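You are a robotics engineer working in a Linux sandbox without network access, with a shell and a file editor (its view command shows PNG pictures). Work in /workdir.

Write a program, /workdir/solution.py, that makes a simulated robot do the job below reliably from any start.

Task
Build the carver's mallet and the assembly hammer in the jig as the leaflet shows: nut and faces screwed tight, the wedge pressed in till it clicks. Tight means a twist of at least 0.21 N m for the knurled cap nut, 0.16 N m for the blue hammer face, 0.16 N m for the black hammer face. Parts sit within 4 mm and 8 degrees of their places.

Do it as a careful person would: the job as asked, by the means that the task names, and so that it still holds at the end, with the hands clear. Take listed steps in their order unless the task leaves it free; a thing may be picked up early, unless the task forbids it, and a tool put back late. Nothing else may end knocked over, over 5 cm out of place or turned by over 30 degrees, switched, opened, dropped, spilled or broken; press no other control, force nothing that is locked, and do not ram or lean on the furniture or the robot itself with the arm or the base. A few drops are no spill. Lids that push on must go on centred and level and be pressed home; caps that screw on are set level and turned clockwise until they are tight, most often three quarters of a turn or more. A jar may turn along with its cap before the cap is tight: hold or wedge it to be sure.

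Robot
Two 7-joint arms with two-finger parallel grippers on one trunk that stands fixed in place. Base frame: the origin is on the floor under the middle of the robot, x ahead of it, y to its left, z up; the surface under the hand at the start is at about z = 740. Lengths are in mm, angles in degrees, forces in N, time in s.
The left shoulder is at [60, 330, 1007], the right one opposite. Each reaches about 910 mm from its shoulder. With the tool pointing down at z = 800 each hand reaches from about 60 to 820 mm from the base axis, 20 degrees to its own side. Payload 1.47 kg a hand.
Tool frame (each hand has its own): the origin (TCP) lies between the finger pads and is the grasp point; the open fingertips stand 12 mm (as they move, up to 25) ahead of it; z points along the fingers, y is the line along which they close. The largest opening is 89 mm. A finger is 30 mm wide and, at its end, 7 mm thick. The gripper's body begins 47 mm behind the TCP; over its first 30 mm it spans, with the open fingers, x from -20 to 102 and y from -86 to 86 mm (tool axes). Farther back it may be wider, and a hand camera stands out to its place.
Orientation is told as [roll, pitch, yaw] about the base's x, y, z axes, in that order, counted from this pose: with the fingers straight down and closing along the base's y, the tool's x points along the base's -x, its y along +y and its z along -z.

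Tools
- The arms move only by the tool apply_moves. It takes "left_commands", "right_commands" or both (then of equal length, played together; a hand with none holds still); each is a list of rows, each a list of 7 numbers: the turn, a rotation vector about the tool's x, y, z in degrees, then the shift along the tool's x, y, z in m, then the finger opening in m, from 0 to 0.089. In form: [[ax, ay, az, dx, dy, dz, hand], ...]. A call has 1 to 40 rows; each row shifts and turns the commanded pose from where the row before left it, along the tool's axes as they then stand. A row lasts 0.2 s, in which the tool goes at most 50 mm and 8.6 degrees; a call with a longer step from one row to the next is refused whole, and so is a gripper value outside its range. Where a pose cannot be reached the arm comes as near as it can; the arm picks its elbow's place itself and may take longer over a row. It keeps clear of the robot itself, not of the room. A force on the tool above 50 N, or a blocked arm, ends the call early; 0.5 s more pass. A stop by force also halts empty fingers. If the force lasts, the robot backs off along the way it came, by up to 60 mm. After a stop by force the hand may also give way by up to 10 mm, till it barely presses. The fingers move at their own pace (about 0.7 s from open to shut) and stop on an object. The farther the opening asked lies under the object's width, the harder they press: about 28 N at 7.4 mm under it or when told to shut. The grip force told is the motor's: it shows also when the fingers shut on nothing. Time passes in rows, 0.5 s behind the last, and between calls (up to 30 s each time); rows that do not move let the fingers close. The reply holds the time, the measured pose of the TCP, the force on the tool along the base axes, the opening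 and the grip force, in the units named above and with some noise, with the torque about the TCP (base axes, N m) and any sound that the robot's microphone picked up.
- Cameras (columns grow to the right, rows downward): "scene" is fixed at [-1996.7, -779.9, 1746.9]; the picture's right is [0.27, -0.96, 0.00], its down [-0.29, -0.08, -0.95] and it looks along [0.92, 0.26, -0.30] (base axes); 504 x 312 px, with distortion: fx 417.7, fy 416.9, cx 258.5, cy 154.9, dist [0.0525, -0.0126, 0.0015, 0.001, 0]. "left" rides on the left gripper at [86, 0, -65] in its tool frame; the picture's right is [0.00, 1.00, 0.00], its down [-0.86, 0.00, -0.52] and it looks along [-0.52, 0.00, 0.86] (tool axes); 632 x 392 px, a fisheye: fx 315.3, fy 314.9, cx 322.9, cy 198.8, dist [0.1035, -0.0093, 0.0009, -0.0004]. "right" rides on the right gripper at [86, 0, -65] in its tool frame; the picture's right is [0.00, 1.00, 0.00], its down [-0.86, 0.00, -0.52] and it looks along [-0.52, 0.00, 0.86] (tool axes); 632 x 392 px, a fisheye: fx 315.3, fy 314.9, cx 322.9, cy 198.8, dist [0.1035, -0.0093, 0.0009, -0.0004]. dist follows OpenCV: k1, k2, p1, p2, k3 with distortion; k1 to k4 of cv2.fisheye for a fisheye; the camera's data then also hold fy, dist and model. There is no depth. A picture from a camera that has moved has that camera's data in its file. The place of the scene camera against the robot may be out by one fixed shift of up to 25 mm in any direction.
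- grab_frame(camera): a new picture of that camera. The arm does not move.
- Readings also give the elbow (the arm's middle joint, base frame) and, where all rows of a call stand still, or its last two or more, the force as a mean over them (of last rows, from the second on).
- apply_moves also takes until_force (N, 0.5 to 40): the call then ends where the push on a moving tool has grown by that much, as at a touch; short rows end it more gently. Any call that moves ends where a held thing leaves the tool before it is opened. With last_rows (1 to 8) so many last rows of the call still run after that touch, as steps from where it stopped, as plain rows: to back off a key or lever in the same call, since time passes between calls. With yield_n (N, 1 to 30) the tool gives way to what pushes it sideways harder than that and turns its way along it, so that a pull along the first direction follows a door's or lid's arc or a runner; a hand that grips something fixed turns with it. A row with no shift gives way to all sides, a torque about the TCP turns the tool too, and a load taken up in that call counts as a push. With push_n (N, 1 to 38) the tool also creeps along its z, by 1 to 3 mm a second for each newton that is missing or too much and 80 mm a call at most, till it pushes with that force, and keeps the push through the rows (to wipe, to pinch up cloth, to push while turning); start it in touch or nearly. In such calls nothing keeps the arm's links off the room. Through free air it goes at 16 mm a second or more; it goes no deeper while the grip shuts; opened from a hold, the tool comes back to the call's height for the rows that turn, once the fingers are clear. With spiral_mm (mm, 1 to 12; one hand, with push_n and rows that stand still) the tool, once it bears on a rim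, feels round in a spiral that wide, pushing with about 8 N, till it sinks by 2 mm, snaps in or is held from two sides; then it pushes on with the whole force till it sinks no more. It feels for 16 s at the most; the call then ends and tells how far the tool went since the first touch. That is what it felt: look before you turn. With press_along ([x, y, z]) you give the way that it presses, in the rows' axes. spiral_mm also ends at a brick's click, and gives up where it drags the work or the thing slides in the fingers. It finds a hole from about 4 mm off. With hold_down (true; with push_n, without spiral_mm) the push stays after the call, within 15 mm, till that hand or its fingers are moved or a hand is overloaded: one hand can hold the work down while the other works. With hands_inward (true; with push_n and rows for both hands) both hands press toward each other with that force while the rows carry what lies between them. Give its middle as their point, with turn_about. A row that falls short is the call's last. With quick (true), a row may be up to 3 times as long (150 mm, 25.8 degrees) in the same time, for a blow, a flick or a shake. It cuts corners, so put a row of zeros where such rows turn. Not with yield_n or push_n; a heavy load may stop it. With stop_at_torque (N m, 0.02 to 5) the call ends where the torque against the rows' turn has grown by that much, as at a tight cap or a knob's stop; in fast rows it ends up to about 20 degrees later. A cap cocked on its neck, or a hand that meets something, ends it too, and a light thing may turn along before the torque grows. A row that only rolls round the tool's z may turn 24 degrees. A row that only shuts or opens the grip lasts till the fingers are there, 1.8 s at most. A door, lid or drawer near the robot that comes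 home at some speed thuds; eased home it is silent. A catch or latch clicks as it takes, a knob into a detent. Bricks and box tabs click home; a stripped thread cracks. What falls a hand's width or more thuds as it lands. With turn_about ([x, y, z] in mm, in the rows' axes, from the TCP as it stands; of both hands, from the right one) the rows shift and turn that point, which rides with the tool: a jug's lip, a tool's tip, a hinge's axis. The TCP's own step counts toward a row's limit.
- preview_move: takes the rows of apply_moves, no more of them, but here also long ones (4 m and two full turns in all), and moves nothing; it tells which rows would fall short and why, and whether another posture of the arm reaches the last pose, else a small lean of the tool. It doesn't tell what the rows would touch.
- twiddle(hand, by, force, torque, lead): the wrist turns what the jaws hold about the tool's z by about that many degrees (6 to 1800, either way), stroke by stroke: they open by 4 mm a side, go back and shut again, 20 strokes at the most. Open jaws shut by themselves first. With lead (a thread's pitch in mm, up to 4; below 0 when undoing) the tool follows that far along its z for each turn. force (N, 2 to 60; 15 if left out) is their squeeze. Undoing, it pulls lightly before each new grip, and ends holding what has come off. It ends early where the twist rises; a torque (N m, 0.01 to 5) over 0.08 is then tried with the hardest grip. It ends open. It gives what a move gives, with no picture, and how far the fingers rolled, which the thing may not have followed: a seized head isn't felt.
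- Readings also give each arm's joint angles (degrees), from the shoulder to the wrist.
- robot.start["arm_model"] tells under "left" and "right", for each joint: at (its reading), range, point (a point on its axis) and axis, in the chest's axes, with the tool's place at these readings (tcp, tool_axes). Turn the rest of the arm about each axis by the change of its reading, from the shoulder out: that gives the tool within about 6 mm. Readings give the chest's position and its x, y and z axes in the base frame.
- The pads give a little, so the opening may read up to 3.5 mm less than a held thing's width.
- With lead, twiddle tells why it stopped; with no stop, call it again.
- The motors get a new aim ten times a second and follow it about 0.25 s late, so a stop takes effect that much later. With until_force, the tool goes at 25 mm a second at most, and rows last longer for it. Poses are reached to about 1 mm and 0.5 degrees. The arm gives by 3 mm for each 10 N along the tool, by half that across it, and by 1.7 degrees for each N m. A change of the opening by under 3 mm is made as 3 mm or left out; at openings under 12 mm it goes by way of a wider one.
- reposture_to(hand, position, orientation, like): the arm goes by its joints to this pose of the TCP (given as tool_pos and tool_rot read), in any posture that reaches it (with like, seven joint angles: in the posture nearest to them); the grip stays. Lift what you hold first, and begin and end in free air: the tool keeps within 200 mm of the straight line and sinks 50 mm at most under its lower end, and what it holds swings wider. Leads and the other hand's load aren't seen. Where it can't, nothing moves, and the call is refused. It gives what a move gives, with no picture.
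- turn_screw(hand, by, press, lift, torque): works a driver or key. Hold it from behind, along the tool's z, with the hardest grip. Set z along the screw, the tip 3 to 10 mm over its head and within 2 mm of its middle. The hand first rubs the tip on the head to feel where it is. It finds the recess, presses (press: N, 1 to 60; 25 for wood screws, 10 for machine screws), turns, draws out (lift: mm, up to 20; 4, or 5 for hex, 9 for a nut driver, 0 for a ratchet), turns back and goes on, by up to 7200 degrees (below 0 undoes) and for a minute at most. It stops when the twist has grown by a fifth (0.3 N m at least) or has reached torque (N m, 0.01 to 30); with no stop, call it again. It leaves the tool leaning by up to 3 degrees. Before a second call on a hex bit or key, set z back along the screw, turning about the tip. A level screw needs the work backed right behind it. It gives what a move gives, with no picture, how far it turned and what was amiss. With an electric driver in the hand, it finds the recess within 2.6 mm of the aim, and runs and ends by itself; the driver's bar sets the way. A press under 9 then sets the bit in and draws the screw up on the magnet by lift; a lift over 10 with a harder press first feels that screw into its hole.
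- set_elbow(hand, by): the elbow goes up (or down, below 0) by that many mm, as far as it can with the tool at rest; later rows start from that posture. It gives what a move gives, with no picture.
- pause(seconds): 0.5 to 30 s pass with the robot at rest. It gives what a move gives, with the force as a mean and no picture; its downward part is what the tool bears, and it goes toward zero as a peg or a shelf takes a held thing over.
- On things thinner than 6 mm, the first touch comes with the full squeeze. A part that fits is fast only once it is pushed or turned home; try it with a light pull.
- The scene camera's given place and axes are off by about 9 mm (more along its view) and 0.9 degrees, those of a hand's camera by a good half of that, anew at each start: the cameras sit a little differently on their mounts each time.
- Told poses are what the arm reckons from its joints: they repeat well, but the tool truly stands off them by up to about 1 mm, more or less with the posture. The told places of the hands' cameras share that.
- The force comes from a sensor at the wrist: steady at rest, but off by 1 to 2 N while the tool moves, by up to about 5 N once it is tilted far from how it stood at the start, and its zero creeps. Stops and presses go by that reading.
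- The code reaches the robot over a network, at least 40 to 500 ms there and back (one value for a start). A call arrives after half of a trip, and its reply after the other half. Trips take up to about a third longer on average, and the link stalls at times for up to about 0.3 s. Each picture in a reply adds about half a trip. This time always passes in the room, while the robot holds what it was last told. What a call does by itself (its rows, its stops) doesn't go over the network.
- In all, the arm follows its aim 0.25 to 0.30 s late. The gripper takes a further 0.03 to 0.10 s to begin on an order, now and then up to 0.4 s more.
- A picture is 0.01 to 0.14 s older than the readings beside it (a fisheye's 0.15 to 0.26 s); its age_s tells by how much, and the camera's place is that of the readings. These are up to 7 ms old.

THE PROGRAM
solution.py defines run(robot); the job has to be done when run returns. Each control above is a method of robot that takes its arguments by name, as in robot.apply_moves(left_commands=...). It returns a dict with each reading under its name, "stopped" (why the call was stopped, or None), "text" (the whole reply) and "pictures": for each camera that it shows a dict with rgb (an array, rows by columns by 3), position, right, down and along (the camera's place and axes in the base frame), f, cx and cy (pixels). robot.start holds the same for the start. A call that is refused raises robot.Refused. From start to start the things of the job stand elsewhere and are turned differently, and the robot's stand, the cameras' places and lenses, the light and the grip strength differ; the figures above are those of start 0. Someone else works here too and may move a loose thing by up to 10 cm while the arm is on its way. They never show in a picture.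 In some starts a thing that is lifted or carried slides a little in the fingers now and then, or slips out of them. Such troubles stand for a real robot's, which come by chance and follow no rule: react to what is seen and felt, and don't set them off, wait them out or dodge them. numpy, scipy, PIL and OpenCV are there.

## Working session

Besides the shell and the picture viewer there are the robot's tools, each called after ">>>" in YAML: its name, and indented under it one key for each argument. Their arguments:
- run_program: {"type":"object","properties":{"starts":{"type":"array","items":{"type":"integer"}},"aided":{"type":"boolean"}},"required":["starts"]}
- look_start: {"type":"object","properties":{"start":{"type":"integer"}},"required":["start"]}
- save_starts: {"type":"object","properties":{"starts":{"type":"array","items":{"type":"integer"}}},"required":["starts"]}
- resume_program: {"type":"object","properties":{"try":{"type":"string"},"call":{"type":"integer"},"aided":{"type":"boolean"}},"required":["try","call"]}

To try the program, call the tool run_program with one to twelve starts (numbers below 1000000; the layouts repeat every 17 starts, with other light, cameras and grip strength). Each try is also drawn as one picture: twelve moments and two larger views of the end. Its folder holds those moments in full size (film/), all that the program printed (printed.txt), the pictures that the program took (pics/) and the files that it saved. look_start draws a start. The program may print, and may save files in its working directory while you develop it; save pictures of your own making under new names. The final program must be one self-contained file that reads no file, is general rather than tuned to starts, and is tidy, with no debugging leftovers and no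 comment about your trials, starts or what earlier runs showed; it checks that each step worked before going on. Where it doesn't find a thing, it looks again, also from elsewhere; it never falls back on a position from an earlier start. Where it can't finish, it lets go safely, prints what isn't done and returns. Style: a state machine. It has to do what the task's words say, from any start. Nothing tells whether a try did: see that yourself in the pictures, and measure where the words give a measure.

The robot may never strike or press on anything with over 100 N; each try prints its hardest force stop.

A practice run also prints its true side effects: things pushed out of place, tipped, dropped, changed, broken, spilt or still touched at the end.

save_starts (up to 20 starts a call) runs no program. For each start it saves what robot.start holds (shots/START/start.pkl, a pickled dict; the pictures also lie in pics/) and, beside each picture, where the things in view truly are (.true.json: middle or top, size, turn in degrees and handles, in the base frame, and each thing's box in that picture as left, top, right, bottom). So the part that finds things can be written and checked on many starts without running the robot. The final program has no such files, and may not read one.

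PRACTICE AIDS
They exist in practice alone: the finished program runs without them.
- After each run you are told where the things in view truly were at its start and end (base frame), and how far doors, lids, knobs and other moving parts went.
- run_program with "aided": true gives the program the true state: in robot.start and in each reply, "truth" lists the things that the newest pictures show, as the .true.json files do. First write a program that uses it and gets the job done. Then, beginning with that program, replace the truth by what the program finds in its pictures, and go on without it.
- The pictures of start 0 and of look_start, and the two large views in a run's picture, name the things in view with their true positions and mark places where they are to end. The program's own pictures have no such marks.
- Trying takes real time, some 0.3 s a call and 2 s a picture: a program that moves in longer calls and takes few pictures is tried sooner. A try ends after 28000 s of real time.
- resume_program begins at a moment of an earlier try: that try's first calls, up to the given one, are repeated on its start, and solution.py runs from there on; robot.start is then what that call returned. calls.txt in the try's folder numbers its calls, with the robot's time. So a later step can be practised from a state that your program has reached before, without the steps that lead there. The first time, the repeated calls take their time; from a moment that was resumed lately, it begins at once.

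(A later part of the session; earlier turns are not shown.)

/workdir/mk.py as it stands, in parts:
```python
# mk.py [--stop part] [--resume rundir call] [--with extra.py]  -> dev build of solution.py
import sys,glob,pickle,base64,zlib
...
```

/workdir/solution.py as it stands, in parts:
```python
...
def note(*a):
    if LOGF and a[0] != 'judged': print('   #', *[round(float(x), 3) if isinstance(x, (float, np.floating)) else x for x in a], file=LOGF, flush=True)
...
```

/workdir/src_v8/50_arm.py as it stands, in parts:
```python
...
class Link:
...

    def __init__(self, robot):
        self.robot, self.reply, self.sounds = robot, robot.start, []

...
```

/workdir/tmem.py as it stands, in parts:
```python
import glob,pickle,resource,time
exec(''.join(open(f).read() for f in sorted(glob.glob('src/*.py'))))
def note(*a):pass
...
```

```bash
cd /workdir; cat > final.py <<'E'
# final build: src/*.py without note() lines, with checks
import glob,re,ast,builtins
s=''.join(open(f).read() for f in sorted(glob.glob('src/*.py')))
s=re.sub(r'(?m)^ *note\(.*\n','',s).rstrip('\n')+'\n'
t=ast.parse(s);open('solution.py','w').write(s)
print(len(s.splitlines()),'lines; long:',[i+1 for i,l in enumerate(s.splitlines()) if len(l)>120],'note' ,re.findall(r'.*\bnote\(.*',s))
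loads={n.id for n in ast.walk(t) if isinstance(n,ast.Name) and isinstance(n.ctx,ast.Load)}
attrs={n.attr for n in ast.walk(t) if isinstance(n,ast.Attribute) and isinstance(n.ctx,ast.Load)}
stores={n.id for n in ast.walk(t) if isinstance(n,ast.Name) and isinstance(n.ctx,ast.Store)}|{n.name for n in ast.walk(t) if isinstance(n,(ast.FunctionDef,ast.ClassDef))}|{(a.asname or a.name) for n in ast.walk(t) if isinstance(n,(ast.Import,ast.ImportFrom)) for a in n.names}
args={n.arg for n in ast.walk(t) if isinstance(n,ast.arg)}|{n.name for n in ast.walk(t) if isinstance(n,ast.ExceptHandler)}
print('unused',sorted(stores-loads-attrs-{'_','__init__'}),'attrs',sorted({n.attr for n in ast.walk(t) if isinstance(n,ast.Attribute) and isinstance(n.ctx,ast.Store)}-attrs))
print('undefined',sorted(loads-stores-args-set(dir(builtins))))
for f in ast.walk(t):
    if isinstance(f,ast.FunctionDef):
        L={n.id for n in ast.walk(f) if isinstance(n,ast.Name) and isinstance(n.ctx,ast.Load)}
        u=({n.id for n in ast.walk(f) if isinstance(n,ast.Name) and isinstance(n.ctx,ast.Store)}|{a.arg for a in f.args.args})-L-{'_','self'}
        if u:print('  local',f.name,u)
E
python3 final.py; sed -n 30,400p src/00_base.py; cat src/50_arm.py
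```

```text
2201 lines; long: [] note []
unused [] attrs []
undefined []
  local depth {'part'}


def turn(axis, angle=1.0):
    pose = np.eye(4)
    pose[:3, :3] = cv2.Rodrigues(np.radians(angle) * np.asarray(axis, float))[0]
    return pose


def nudge(step):
    """The pose of three shifts and a rotation vector."""
    pose = turn(step[3:6])
    pose[:3, 3] = step[:3]
    return pose


def rotvec(pose):
    return Rotation.from_matrix(pose[:3, :3]).as_rotvec(degrees=True)


def inverse(pose):
    out = np.eye(4)
    out[:3, :3] = pose[:3, :3].T
    out[:3, 3] = -pose[:3, 3] @ pose[:3, :3]
    return out


def carry(pose, points):
    return np.asarray(points) @ pose[:3, :3].T + pose[:3, 3]


def place(pose):
    return pose[:3, 3].copy()


def moved(pose, offset):
    return shift(*offset) @ pose


def length(vectors):
    return np.linalg.norm(vectors, axis=-1)


def unit(vectors):
    return vectors / np.maximum(length(vectors), 1e-9)[..., None]


def dot(a, b):
    return np.sum(a * b, axis=-1)


def heading(vector):
    return np.degrees(np.arctan2(vector[1], vector[0]))


def angle_between(a, b):
    return np.degrees(np.arccos(np.clip(dot(unit(a), unit(b)), -1, 1)))


def blend(a, b, share):
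    """The pose that lies this share of the straight way from a to b."""
    pose = a @ turn(rotvec(inverse(a) @ b), share)
    pose[:3, 3] += share * (place(b) - place(a))
    return pose


POINTING_DOWN = turn(Y, 180)


def read_pose(reply, hand):
    pose = shift(*reply[hand + "_tool_pos"])
    pose[:3, :3] = Rotation.from_euler("xyz", reply[hand + "_tool_rot"], degrees=True).as_matrix()
    return pose @ POINTING_DOWN


# -------------------------------------------------------------------- arms

class Setback(Exception):
    """A step did not work out; the job looks at what there is and goes on from there."""


class Link:
    """The robot, its newest readings and what it has heard."""

    def __init__(self, robot):
        self.robot, self.reply, self.sounds = robot, robot.start, []

    def call(self, control, **arguments):
        try:
            self.reply = getattr(self.robot, control)(**arguments)
        except self.robot.Refused as refusal:
            raise Setback(f"{control} was refused: {refusal}") from None
        self.sounds += re.findall(r"heard:(.*)", self.reply["text"])
        return self.reply


class Arm:
    """One arm with its gripper and camera. Its poses are freed of the arm's own small offset."""

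    WIDE_OPEN = 88.0
    STRAY = 15.0

    def __init__(self, link, hand):
        self.link, self.hand = link, hand
        self.side = 1 if hand == "left" else -1
        self.chain = Chain(link.reply, hand)
        self.camera = Camera(link.reply["pictures"][hand], read_pose(link.reply, hand))
        self.home = self.chain.easiest(shift(330, 520 * self.side, 1100) @ aimed(35 * self.side, 0))[0]
        self.shoulder_ball = np.array([(*self.chain.shoulder, 125)])
        self.offset = np.zeros(3)
        self.asked = self.WIDE_OPEN
        self.other = None
        self.way_out = None
        self.idle_force = np.zeros(3)
        self.load = None
        self.load_pose = None

    def reading(self, name):
        return np.array(self.link.reply[f"{self.hand}_{name}"], float)

    @property
    def pose(self):
        return moved(read_pose(self.link.reply, self.hand), -self.offset)

    @property
    def posture(self):
        return self.reading("joint angles")

    @property
    def opening(self):
        return float(self.reading("opening"))

    def look(self, opening=None):
        """A view once the arm has settled, with the fingers opened so far."""
        if opening in (None, self.asked):
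            self.link.call("pause", seconds=0.5)
        else:
            self.grip(opening)
        picture = self.link.robot.grab_frame(camera=self.hand)["pictures"][self.hand]
        return View(self.camera, picture["rgb"], self.pose, self.opening)

    # ---- straight moves

    def play(self, steps, **options):
        """Sends steps of the tool as rows; returns why they ended early, or None."""
        rows = [[*rotvec(step).tolist(), *(place(step) / 1000).tolist(), self.asked / 1000] for step in steps]
        reply = self.link.call("apply_moves", **{self.hand + "_commands": rows[:40]}, **options)
        too_far = re.search(r"out of reach.*?row (\d+)", reply["text"])
        if too_far and not reply["stopped"]:
            back = [-value for value in rows[int(too_far[1]) - 1][:6]] + [self.asked / 1000]
            self.link.call("apply_moves", **{self.hand + "_commands": [back]})
            return "out of reach"
        return reply["stopped"] or (self.play(steps[40:], **options) if steps[40:] else None)

    def glide(self, *goals, speed=120.0, **options):
        """Goes straight through the poses."""
        poses = [self.pose]
        for goal in goals:
            start = poses[-1]
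            way = inverse(start) @ goal
            count = int(max(length(place(way)) / (0.2 * speed), length(rotvec(way)) / 7)) + 1
            poses += [blend(start, goal, (k + 1) / count) for k in range(count)]
        return self.play([inverse(a) @ b for a, b in itertools.pairwise(poses)], **options)

    def grip(self, opening):
        self.asked = float(np.clip(opening, 0, self.WIDE_OPEN))
        self.play([np.eye(4)])

    def go_in(self, way_out):
        """Notes that the hand leaves free air here, what it feels here, and in which direction it gets back."""
        self.way_out = way_out, place(self.pose)
        self.idle_force = self.reading("contact_force")

    def back_out(self, **options):
        """Gets back to free air; returns why it could not, or None."""
        if self.way_out:
            direction, free = self.way_out
            goal = moved(self.pose, direction * max(dot(free - place(self.pose), direction), 0))
            if stopped := self.glide(goal, speed=80, **options):
                return stopped
        self.way_out = None
        return None

    # ---- planning

    def arm_balls(self, postures):
        tools, elbows, wrists = self.chain.forward(postures)
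        flanges = tools[:, :3, 3] - 215 * tools[:, :3, 2]
        return np.hstack([link_balls(flanges, wrists, 50, 3), link_balls(wrists, elbows, 66, 8),
                          link_balls(elbows, 0 * elbows + self.chain.shoulder, 70, 4)])

    def balls(self, postures):
        hand = hand_balls(self.opening)
        if self.load:
            hand = np.r_[hand, shape_balls(self.load.shape, self.load_pose)]
        return np.hstack([carry_balls(self.chain.forward(postures)[0], hand), self.arm_balls(postures)])

    def sweep(self, postures, opening):
        """One cloud of balls for the empty hand and its arm in all these postures."""
        hand = carry_balls(self.chain.forward(postures)[0], hand_balls(opening))
        return np.hstack([hand, self.arm_balls(postures)]).reshape(-1, 4)

    @cached_property
    def parked(self):
        return np.r_[self.sweep(self.home, self.WIDE_OPEN), self.shoulder_ball]

    def route(self, poses, opening, room):
        """The cost and the postures of straight moves through the poses, or None if they are blocked."""
        hand = carry_balls(poses, hand_balls(opening))
        gaps = room.gaps(hand)
        gap = min(np.min(gaps), np.min(gaps[0]) - room.slack)
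        if gap < 1.0 or np.min(room.heights(hand)) < 0:
            return None
        for last in self.chain.easiest(poses[-1]):
            postures = [last]
            for pose in poses[-2::-1]:
                postures.insert(0, self.chain.follow(postures[0], pose))
                if postures[0] is None:
                    break
            else:
                postures = np.array(postures)
                if (np.min(room.clearance(self.arm_balls(postures))) > 10
                        and apart(self.sweep(postures, opening), self.other.parked) > 10):
                    return np.max(self.chain.strain(postures)) + 2 * np.exp(-gap / 5), postures
        return None

    def clearances(self, postures, room):
        """How far the arm and its load are from the room, and from the other arm, in each posture."""
        balls, theirs = self.balls(postures), np.r_[self.other.balls(self.other.posture)[0], self.other.shoulder_ball]
        return np.c_[room.clearance(balls), [apart(mine, theirs) for mine in balls]]

    def hop_is_clear(self, ends, margins, roomy, room):
        """Whether the straight way between two postures keeps the margins at its ends, and more between them."""
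        postures = np.linspace(*ends, int(length(ends[1] - ends[0]) / 3) + 2)
        track = self.chain.forward(postures)[0][:, None, :3, 3]
        needed = np.minimum(margins[0] + 0.2 * length(track - track[0]), margins[1] + 0.2 * length(track - track[-1]))
        return np.all(self.clearances(postures, room) > np.minimum(needed, roomy))

    def likely_stops(self, ends, count):
        """Postures back from and over both ends of a way, and so many more between them, the wider the more."""
        stops, poses, random = [self.home], self.chain.forward(ends)[0], np.random.default_rng(0)
        for posture, pose in zip(ends, poses):
            for back, rise in ((60, 0), (140, 0), (0, 80), (60, 160), (60, 260)):
                stops.append(self.chain.follow(posture, moved(pose @ shift(z=-back), rise * Z)))
        low, high = np.sort(poses[:, :3, 3], axis=0) + count * np.array([(-1, -1, 0), (1, 1, 1.5)])
        for posture in np.linspace(*ends, count) + random.normal(0, count / 6, (count, 7)):
            pose = self.chain.forward(posture)[0][0]
            stops.append(self.chain.follow(posture, moved(pose, random.uniform(low, high) - place(pose))))
        return np.array([stop for stop in stops if stop is not None])

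    def hop_costs(self, nodes, room):
        """About the time of each hop between two postures; with a load, weighed by the risk on the way."""
        times = 30 + np.max(abs(nodes[:, None] - nodes), axis=-1)
        if self.load:
            tools = self.chain.forward(np.linspace(nodes[:, None], nodes, 7).reshape(-1, 7))[0]
            times *= room.risks(tools[:, :3, 3]).reshape(-1, *times.shape).mean(axis=0)
        return times

    def way_to(self, goal, room):
        """Postures that lead to the goal by clear hops."""
        ends = np.array([self.posture, goal])
        margins = np.maximum(self.clearances(ends, room) - 3, [[-np.inf], [-3]])
        for count, roomy in ((50, 22), (90, 22), (100, 15), (180, 10)):
            nodes = self.likely_stops(ends, count)
            nodes = np.r_[ends, nodes[np.all(self.clearances(nodes, room) > roomy, axis=1)]]
            needed, costs = np.r_[margins, np.full((len(nodes) - 2, 2), roomy)], self.hop_costs(nodes, room)
            while (after := shortest_path(costs, indices=1, return_predecessors=True)[1])[0] >= 0:
                way, hop = [], [0, after[0]]
                while self.hop_is_clear(nodes[hop], needed[hop], roomy, room):
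                    way.append(nodes[hop[1]])
                    if hop[1] == 1:
                        return way
                    hop = [hop[1], after[hop[1]]]
                costs[hop, hop[::-1]] = np.inf
        raise Setback(f"the {self.hand} arm finds no clear way")

    # ---- moves through free air

    def reposture(self, posture):
        """Goes to a posture by the joints. The way is the robot's own choice, so it has to be short."""
        if unlike(self.posture, posture) > 3 * self.STRAY:
            return "wrong posture"
        pose = moved(self.chain.forward(posture)[0][0], self.offset) @ POINTING_DOWN
        angles = Rotation.from_matrix(pose[:3, :3]).as_euler("xyz", degrees=True)
        reply = self.link.call("reposture_to", hand=self.hand, position=place(pose).tolist(),
                               orientation=angles.tolist(), like=posture.tolist())
        return reply["stopped"] or (unlike(self.posture, posture) > 2 * self.STRAY and "wrong posture")

    def trace(self, track):
        """Goes through postures: by rows as far as these keep near them, else by a short change of posture."""
        posture, goals = self.posture, []
        for planned, pose in zip(track, self.chain.forward(track)[0]):
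            posture = self.chain.follow(posture, pose)
            if posture is None or unlike(posture, planned) > self.STRAY:
                break
            goals.append(pose)
        rest = track[max(len(goals), 1):]
        stopped = self.glide(*goals, speed=220) if goals else self.reposture(track[0])
        return stopped or (len(rest) and self.trace(rest))

    def travel(self, goal, room, retries=2):
        if unlike(self.posture, goal) < self.STRAY and np.allclose(self.chain.forward(goal)[0], self.pose, atol=3):
            return
        track = []
        for start, end in itertools.pairwise([self.posture, *self.way_to(goal, room)]):
            steps = [inverse(a) @ b for a, b in itertools.pairwise(self.chain.forward(np.linspace(start, end, 11))[0])]
            count = max(max(length(place(step)) / 4, length(rotvec(step)) / 0.68) for step in steps)
            track += list(np.linspace(start, end, int(max(count, np.max(abs(end - start)) / 9)) + 2)[1:])
        stopped = self.trace(np.array(track)) or (unlike(self.posture, goal) > 8 and self.reposture(goal))
        note("travel", len(track), "off", np.round(self.posture - goal), stopped or "")
        if stopped == "wrong posture" and retries:
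            self.travel(goal, room, retries - 1)
        elif stopped:
            raise Setback(f"the {self.hand} arm was stopped on its way: {stopped}")

    def facing(self, point, distance, yaw, tilt):
        """The pose of the tool in which its camera looks at a point."""
        pose = aimed(yaw, tilt)
        return moved(pose, point - carry(pose @ self.camera.mount, distance * Z))
```

```bash
cd /workdir; cat src/30_kin.py src/40_room.py; grep -n '#\|"""' src/10_shape.py src/15_parts.py | cut -c1-170
```

```text
# -------------------------------------------------------------- kinematics

def spins(axis, angles):
    """Rotation matrices about one axis for many angles in radians."""
    cross = np.cross(np.eye(3), axis)
    angles = np.asarray(angles)[..., None, None]
    return np.eye(3) + np.sin(angles) * cross + (1 - np.cos(angles)) * cross @ cross


def apply(matrices, vectors):
    return (matrices @ vectors[..., None])[..., 0]


def unlike(posture, other):
    """How far two postures differ. Where the upper arm stands upright, the first and third joint act as one."""
    change = posture - other
    idle = change[0] * max(1 - abs(posture[1]) / 8, 0)
    return np.max(abs(change - (idle, 0, -idle, 0, 0, 0, 0)))


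class Chain:
    """An arm whose joints turn about z and y by turns when it stands upright."""

    AXES = (Z, Y, Z, Y, Z, Y, Z)
    COMFORT = np.array([(-130, 130), (-70, 95), (-110, 110), (34, 152), (-168, 168), (-75, 135), (-168, 168)])

    def __init__(self, start, hand):
        model = start["arm_model"][hand]
        pose = shift(*start["chest position"])
        pose[:3, :3] = np.transpose(start["chest axes"])
        points, signs = [], []
        for point, axis, angle, upright in zip(model["point"], model["axis"], model["at"], self.AXES):
            points.append(carry(pose, point))
            signs.append(np.sign(pose[:3, :3] @ axis @ upright))
            pose = pose @ shift(*point) @ turn(unit(np.array(axis)), -angle) @ inverse(shift(*point))
        self.signs = np.array(signs)
        self.shoulder = points[1]
        self.upper, self.fore = points[3] - points[1], points[5] - points[3]
        self.hand = carry(pose, model["tcp"]) - points[5]
        self.tool_axes = Rotation.from_matrix(pose[:3, :3] @ np.transpose(model["tool_axes"])).as_matrix()
        limits = np.array(model["range"])
        self.low = np.maximum(limits[:, 0] + 5, self.COMFORT[:, 0])
        self.high = np.minimum(limits[:, 1] - 5, self.COMFORT[:, 1])

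    def forward(self, postures):
        """Tool poses, elbows and wrists for rows of joint angles."""
        angles = np.radians(np.atleast_2d(postures) * self.signs)
        turns = list(itertools.accumulate((spins(a, q) for a, q in zip(self.AXES, angles.T)), np.matmul))
        elbows = self.shoulder + turns[2] @ self.upper
        wrists = elbows + turns[3] @ self.fore
        tools = np.tile(np.eye(4), (len(angles), 1, 1))
        tools[:, :3, :3], tools[:, :3, 3] = turns[6] @ self.tool_axes, wrists + turns[5] @ self.hand
        return tools, elbows, wrists

    def postures(self, tool):
        """All rows of joint angles that give this pose, for a sweep of the last joint."""
        q7 = np.radians(np.tile(np.arange(self.low[6], self.high[6], 2.0), 2))
        branch = np.repeat((-1, 1), len(q7) // 2)
        hand = tool[:3, :3] @ self.tool_axes.T @ spins(Z, -q7)
        span = place(tool) - hand @ self.hand - self.shoulder
        upper, fore = length(self.upper), length(self.fore)
        straight = np.arctan2(self.upper[0], self.upper[2]) - np.arctan2(self.fore[0], self.fore[2])
        with np.errstate(invalid="ignore"):
            q4 = straight + np.arccos((dot(span, span) - upper ** 2 - fore ** 2) / (2 * upper * fore))
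            in_fore = spins(Y, -q4) @ self.upper + self.fore
            in_hand = apply(hand.transpose(0, 2, 1), span)
            q6 = branch * np.arccos(in_fore[:, 2] / np.hypot(in_hand[:, 0], in_hand[:, 2]))
        q6 -= np.arctan2(in_hand[:, 0], in_hand[:, 2])
        bent = apply(spins(Y, q6), in_hand)
        q5 = np.arctan2(0, in_fore[:, 0]) - np.arctan2(bent[:, 1], bent[:, 0])
        arm = hand @ spins(Y, -q6) @ spins(Z, -q5) @ spins(Y, -q4)
        q1, q3 = np.arctan2(arm[:, 1, 2], arm[:, 0, 2]), np.arctan2(arm[:, 2, 1], -arm[:, 2, 0])
        q2 = np.arccos(np.clip(arm[:, 2, 2], -1, 1))
        angles = np.r_[np.c_[q1, q2, q3, q4, q5, q6, q7], np.c_[q1 + np.pi, -q2, q3 + np.pi, q4, q5, q6, q7]]
        angles = (np.degrees(angles[np.isfinite(angles).all(axis=1)]) * self.signs + 180) % 360 - 180
        return angles[np.all((angles >= self.low) & (angles <= self.high), axis=1)]

    def strain(self, postures):
        """How awkward postures are: the elbow swung out, or a joint near its end."""
        room = np.minimum(postures - self.low, self.high - postures)
        return (postures[..., 2] / 45) ** 2 + (postures[..., 4] / 140) ** 2 + np.sum(np.exp(-room / 10), axis=-1)

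    def follow(self, posture, tool):
        """The posture that a straight move to this pose leads to, the joints turning the least; or None."""
        for _ in range(8):
            tools = self.forward(posture + 1e-4 * np.eye(8, 7, -1))[0]
            errors = ((tool - tools)[:, :3] / (1, 1, 1, 300)).reshape(8, -1)
            if length(errors[0]) < 5e-4:
                return posture if np.all((posture >= self.low) & (posture <= self.high)) else None
            step = np.linalg.lstsq((errors[0] - errors[1:]).T / 1e-4, errors[0], rcond=1e-3)[0]
            posture = posture + step * min(1, 15 / length(step))
        return None

    def easiest(self, tool, count=3):
        """A few clearly different postures for this pose, the least strained first."""
        postures, found = self.postures(tool), []
        while len(postures) and len(found) < count:
            found.append(postures[np.argmin(self.strain(postures))])
            postures = postures[np.max(abs(postures - found[-1]), axis=1) > 25]
        return found


def aimed(yaw, tilt):
    """A tool that leans from straight down towards a heading, with its camera on that side."""
    return turn(Z, yaw) @ turn(Y, -tilt) @ turn(X, 180)


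# --------------------------------------------------------------- clearance
# The robot is a cloud of balls (x, y, z, radius), the room a set of boxes with rounded corners.

BODY_BALLS = np.array([
    (0, -30, -67, 24), (0, 0, -69, 24), (0, 30, -67, 24), (0, -22, -95, 32), (0, 22, -95, 32),
    (0, -14, -130, 39), (0, 14, -130, 39), (0, 0, -170, 43), (0, 0, -210, 46), (0, 0, -255, 50),
    (0, 44, -165, 15), (-44, 0, -98, 28), (92, 0, -78, 23), (70, 0, -98, 12), (50, 0, -112, 12)], float)


def hand_balls(opening):
    """The fingers, the gripper's body, its camera and the wrist, in the tool's frame."""
    finger = np.array([(-11, 3.5, -4, 4), (0, 3.5, -4, 4), (11, 3.5, -4, 4), (-10, 5, -14, 5), (10, 5, -14, 5),
                       (-9, 6, -27, 7), (9, 6, -27, 7), (-6, 9, -43, 11), (6, 9, -43, 11),
                       (0, 16, -58, 15), (0, 30, -75, 13)]) + (0, opening / 2, fingertip(opening), 0)
    return np.r_[finger, finger * (1, -1, 1, 1), BODY_BALLS]


def carry_balls(poses, balls):
    """The balls as they lie in each of the poses."""
    poses = np.reshape(poses, (-1, 4, 4))
    centres = balls[:, :3] @ poses[:, :3, :3].transpose(0, 2, 1) + poses[:, None, :3, 3]
    return np.dstack([centres, np.tile(balls[:, 3], (len(poses), 1))])


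def link_balls(starts, ends, radius, count):
    shares = np.linspace(0, 1, count)[:, None]
    centres = starts[:, None] * (1 - shares) + ends[:, None] * shares
    return np.dstack([centres, np.full(centres.shape[:2], radius)])


def shape_balls(shape, pose):
    """Balls that roughly cover a carried thing."""
    balls = []
    for centre, half, _ in shape.bulk:
        radius = min(half)
        steps = [np.linspace(radius - h, h - radius, int(np.ceil(h / max(radius, 12))) + (h > radius)) for h in half]
        balls += [(*carry(pose @ centre, point), radius) for point in itertools.product(*steps)]
    return np.array(balls)


def apart(balls, others):
    """The gap between two clouds of balls."""
    return np.min(cdist(balls[:, :3], others[:, :3]) - balls[:, 3:] - others[:, 3])


class Room:
    """The table, points well inside its edge, and the (shape, pose) things on it, taken as smaller by a slack."""

    def __init__(self, table, inner, things, slack):
        self.table, self.inner, self.slack = table, inner, slack
        bulk = [(inverse(pose @ centre), half, rounding)
                for shape, pose in things for centre, half, rounding in shape.bulk]
        self.backs, self.halves, self.roundings = (np.array(column) for column in zip(*bulk))

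    def gaps(self, balls):
        """How far each ball is from the nearest thing."""
        local = np.tensordot(balls[..., :3], self.backs[:, :3, :3], (-1, -1)) + self.backs[:, :3, 3]
        x, y, z = np.moveaxis(abs(local) - self.halves, -1, 0)

        def beyond(a, b):
            return np.hypot(np.maximum(a, 0), np.maximum(b, 0)) + np.minimum(np.maximum(a, b), 0)

        sideways = beyond(x + self.roundings, y + self.roundings) - self.roundings
        return np.min(beyond(sideways, z), axis=-1) - balls[..., 3] + self.slack

    def heights(self, balls):
        return balls[..., 2] - balls[..., 3] - self.table

    def clearance(self, balls):
        return np.min(np.minimum(self.gaps(balls), self.heights(balls)), axis=-1)

    def risks(self, points):
        """How bad a fall from these points would be: from high up, and near the table's edge or beyond it."""
        sides = ConvexHull(self.inner[:, :2]).equations
        outside = np.max(points[:, :2] @ sides[:, :2].T + sides[:, 2], axis=1)
        return (points[:, 2] - self.table) / 200 * (1 + np.exp(np.minimum(outside, 150) / 40))


src/10_shape.py:1:# ------------------------------------------------------------------ shapes
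src/10_shape.py:4:    """Points and outward normals round a superellipse."""
src/10_shape.py:13:    """A rigid thing: the edges that a camera sees of it and the room that it fills."""
src/10_shape.py:36:        """An oval edge. Facing: 1 up, -1 down, 0 painted on a wall. Side: 1 outer, -1 bore, 0 painted on a face."""
src/10_shape.py:42:        """A body through oval sections (z, half width in x, half width in y)."""
src/10_shape.py:76:        """About how far the points lie inside the thing; below zero outside."""
src/10_shape.py:98:        """The pose, moved up or down till the thing touches that level."""
src/10_shape.py:102:        """Which of the points, however far off, lie behind the thing."""
src/10_shape.py:113:        """Points, tangents and weights of the edges that are seen from there."""
src/10_shape.py:140:    """Shapes that are joined, each with its pose."""
src/15_parts.py:1:# ------------------------------------------------------------------- parts
src/15_parts.py:2:# A part's z is its axis in the assembly and starts at the side that goes on first.
src/15_parts.py:3:# Oval parts are wide along y. The jig's x points away from the robot.
src/15_parts.py:121:    """A board that leans back over its prop, from the middle of its lower edge."""
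src/15_parts.py:132:    """The wooden rest under a handle, from the table under the handle's butt, along x."""
```

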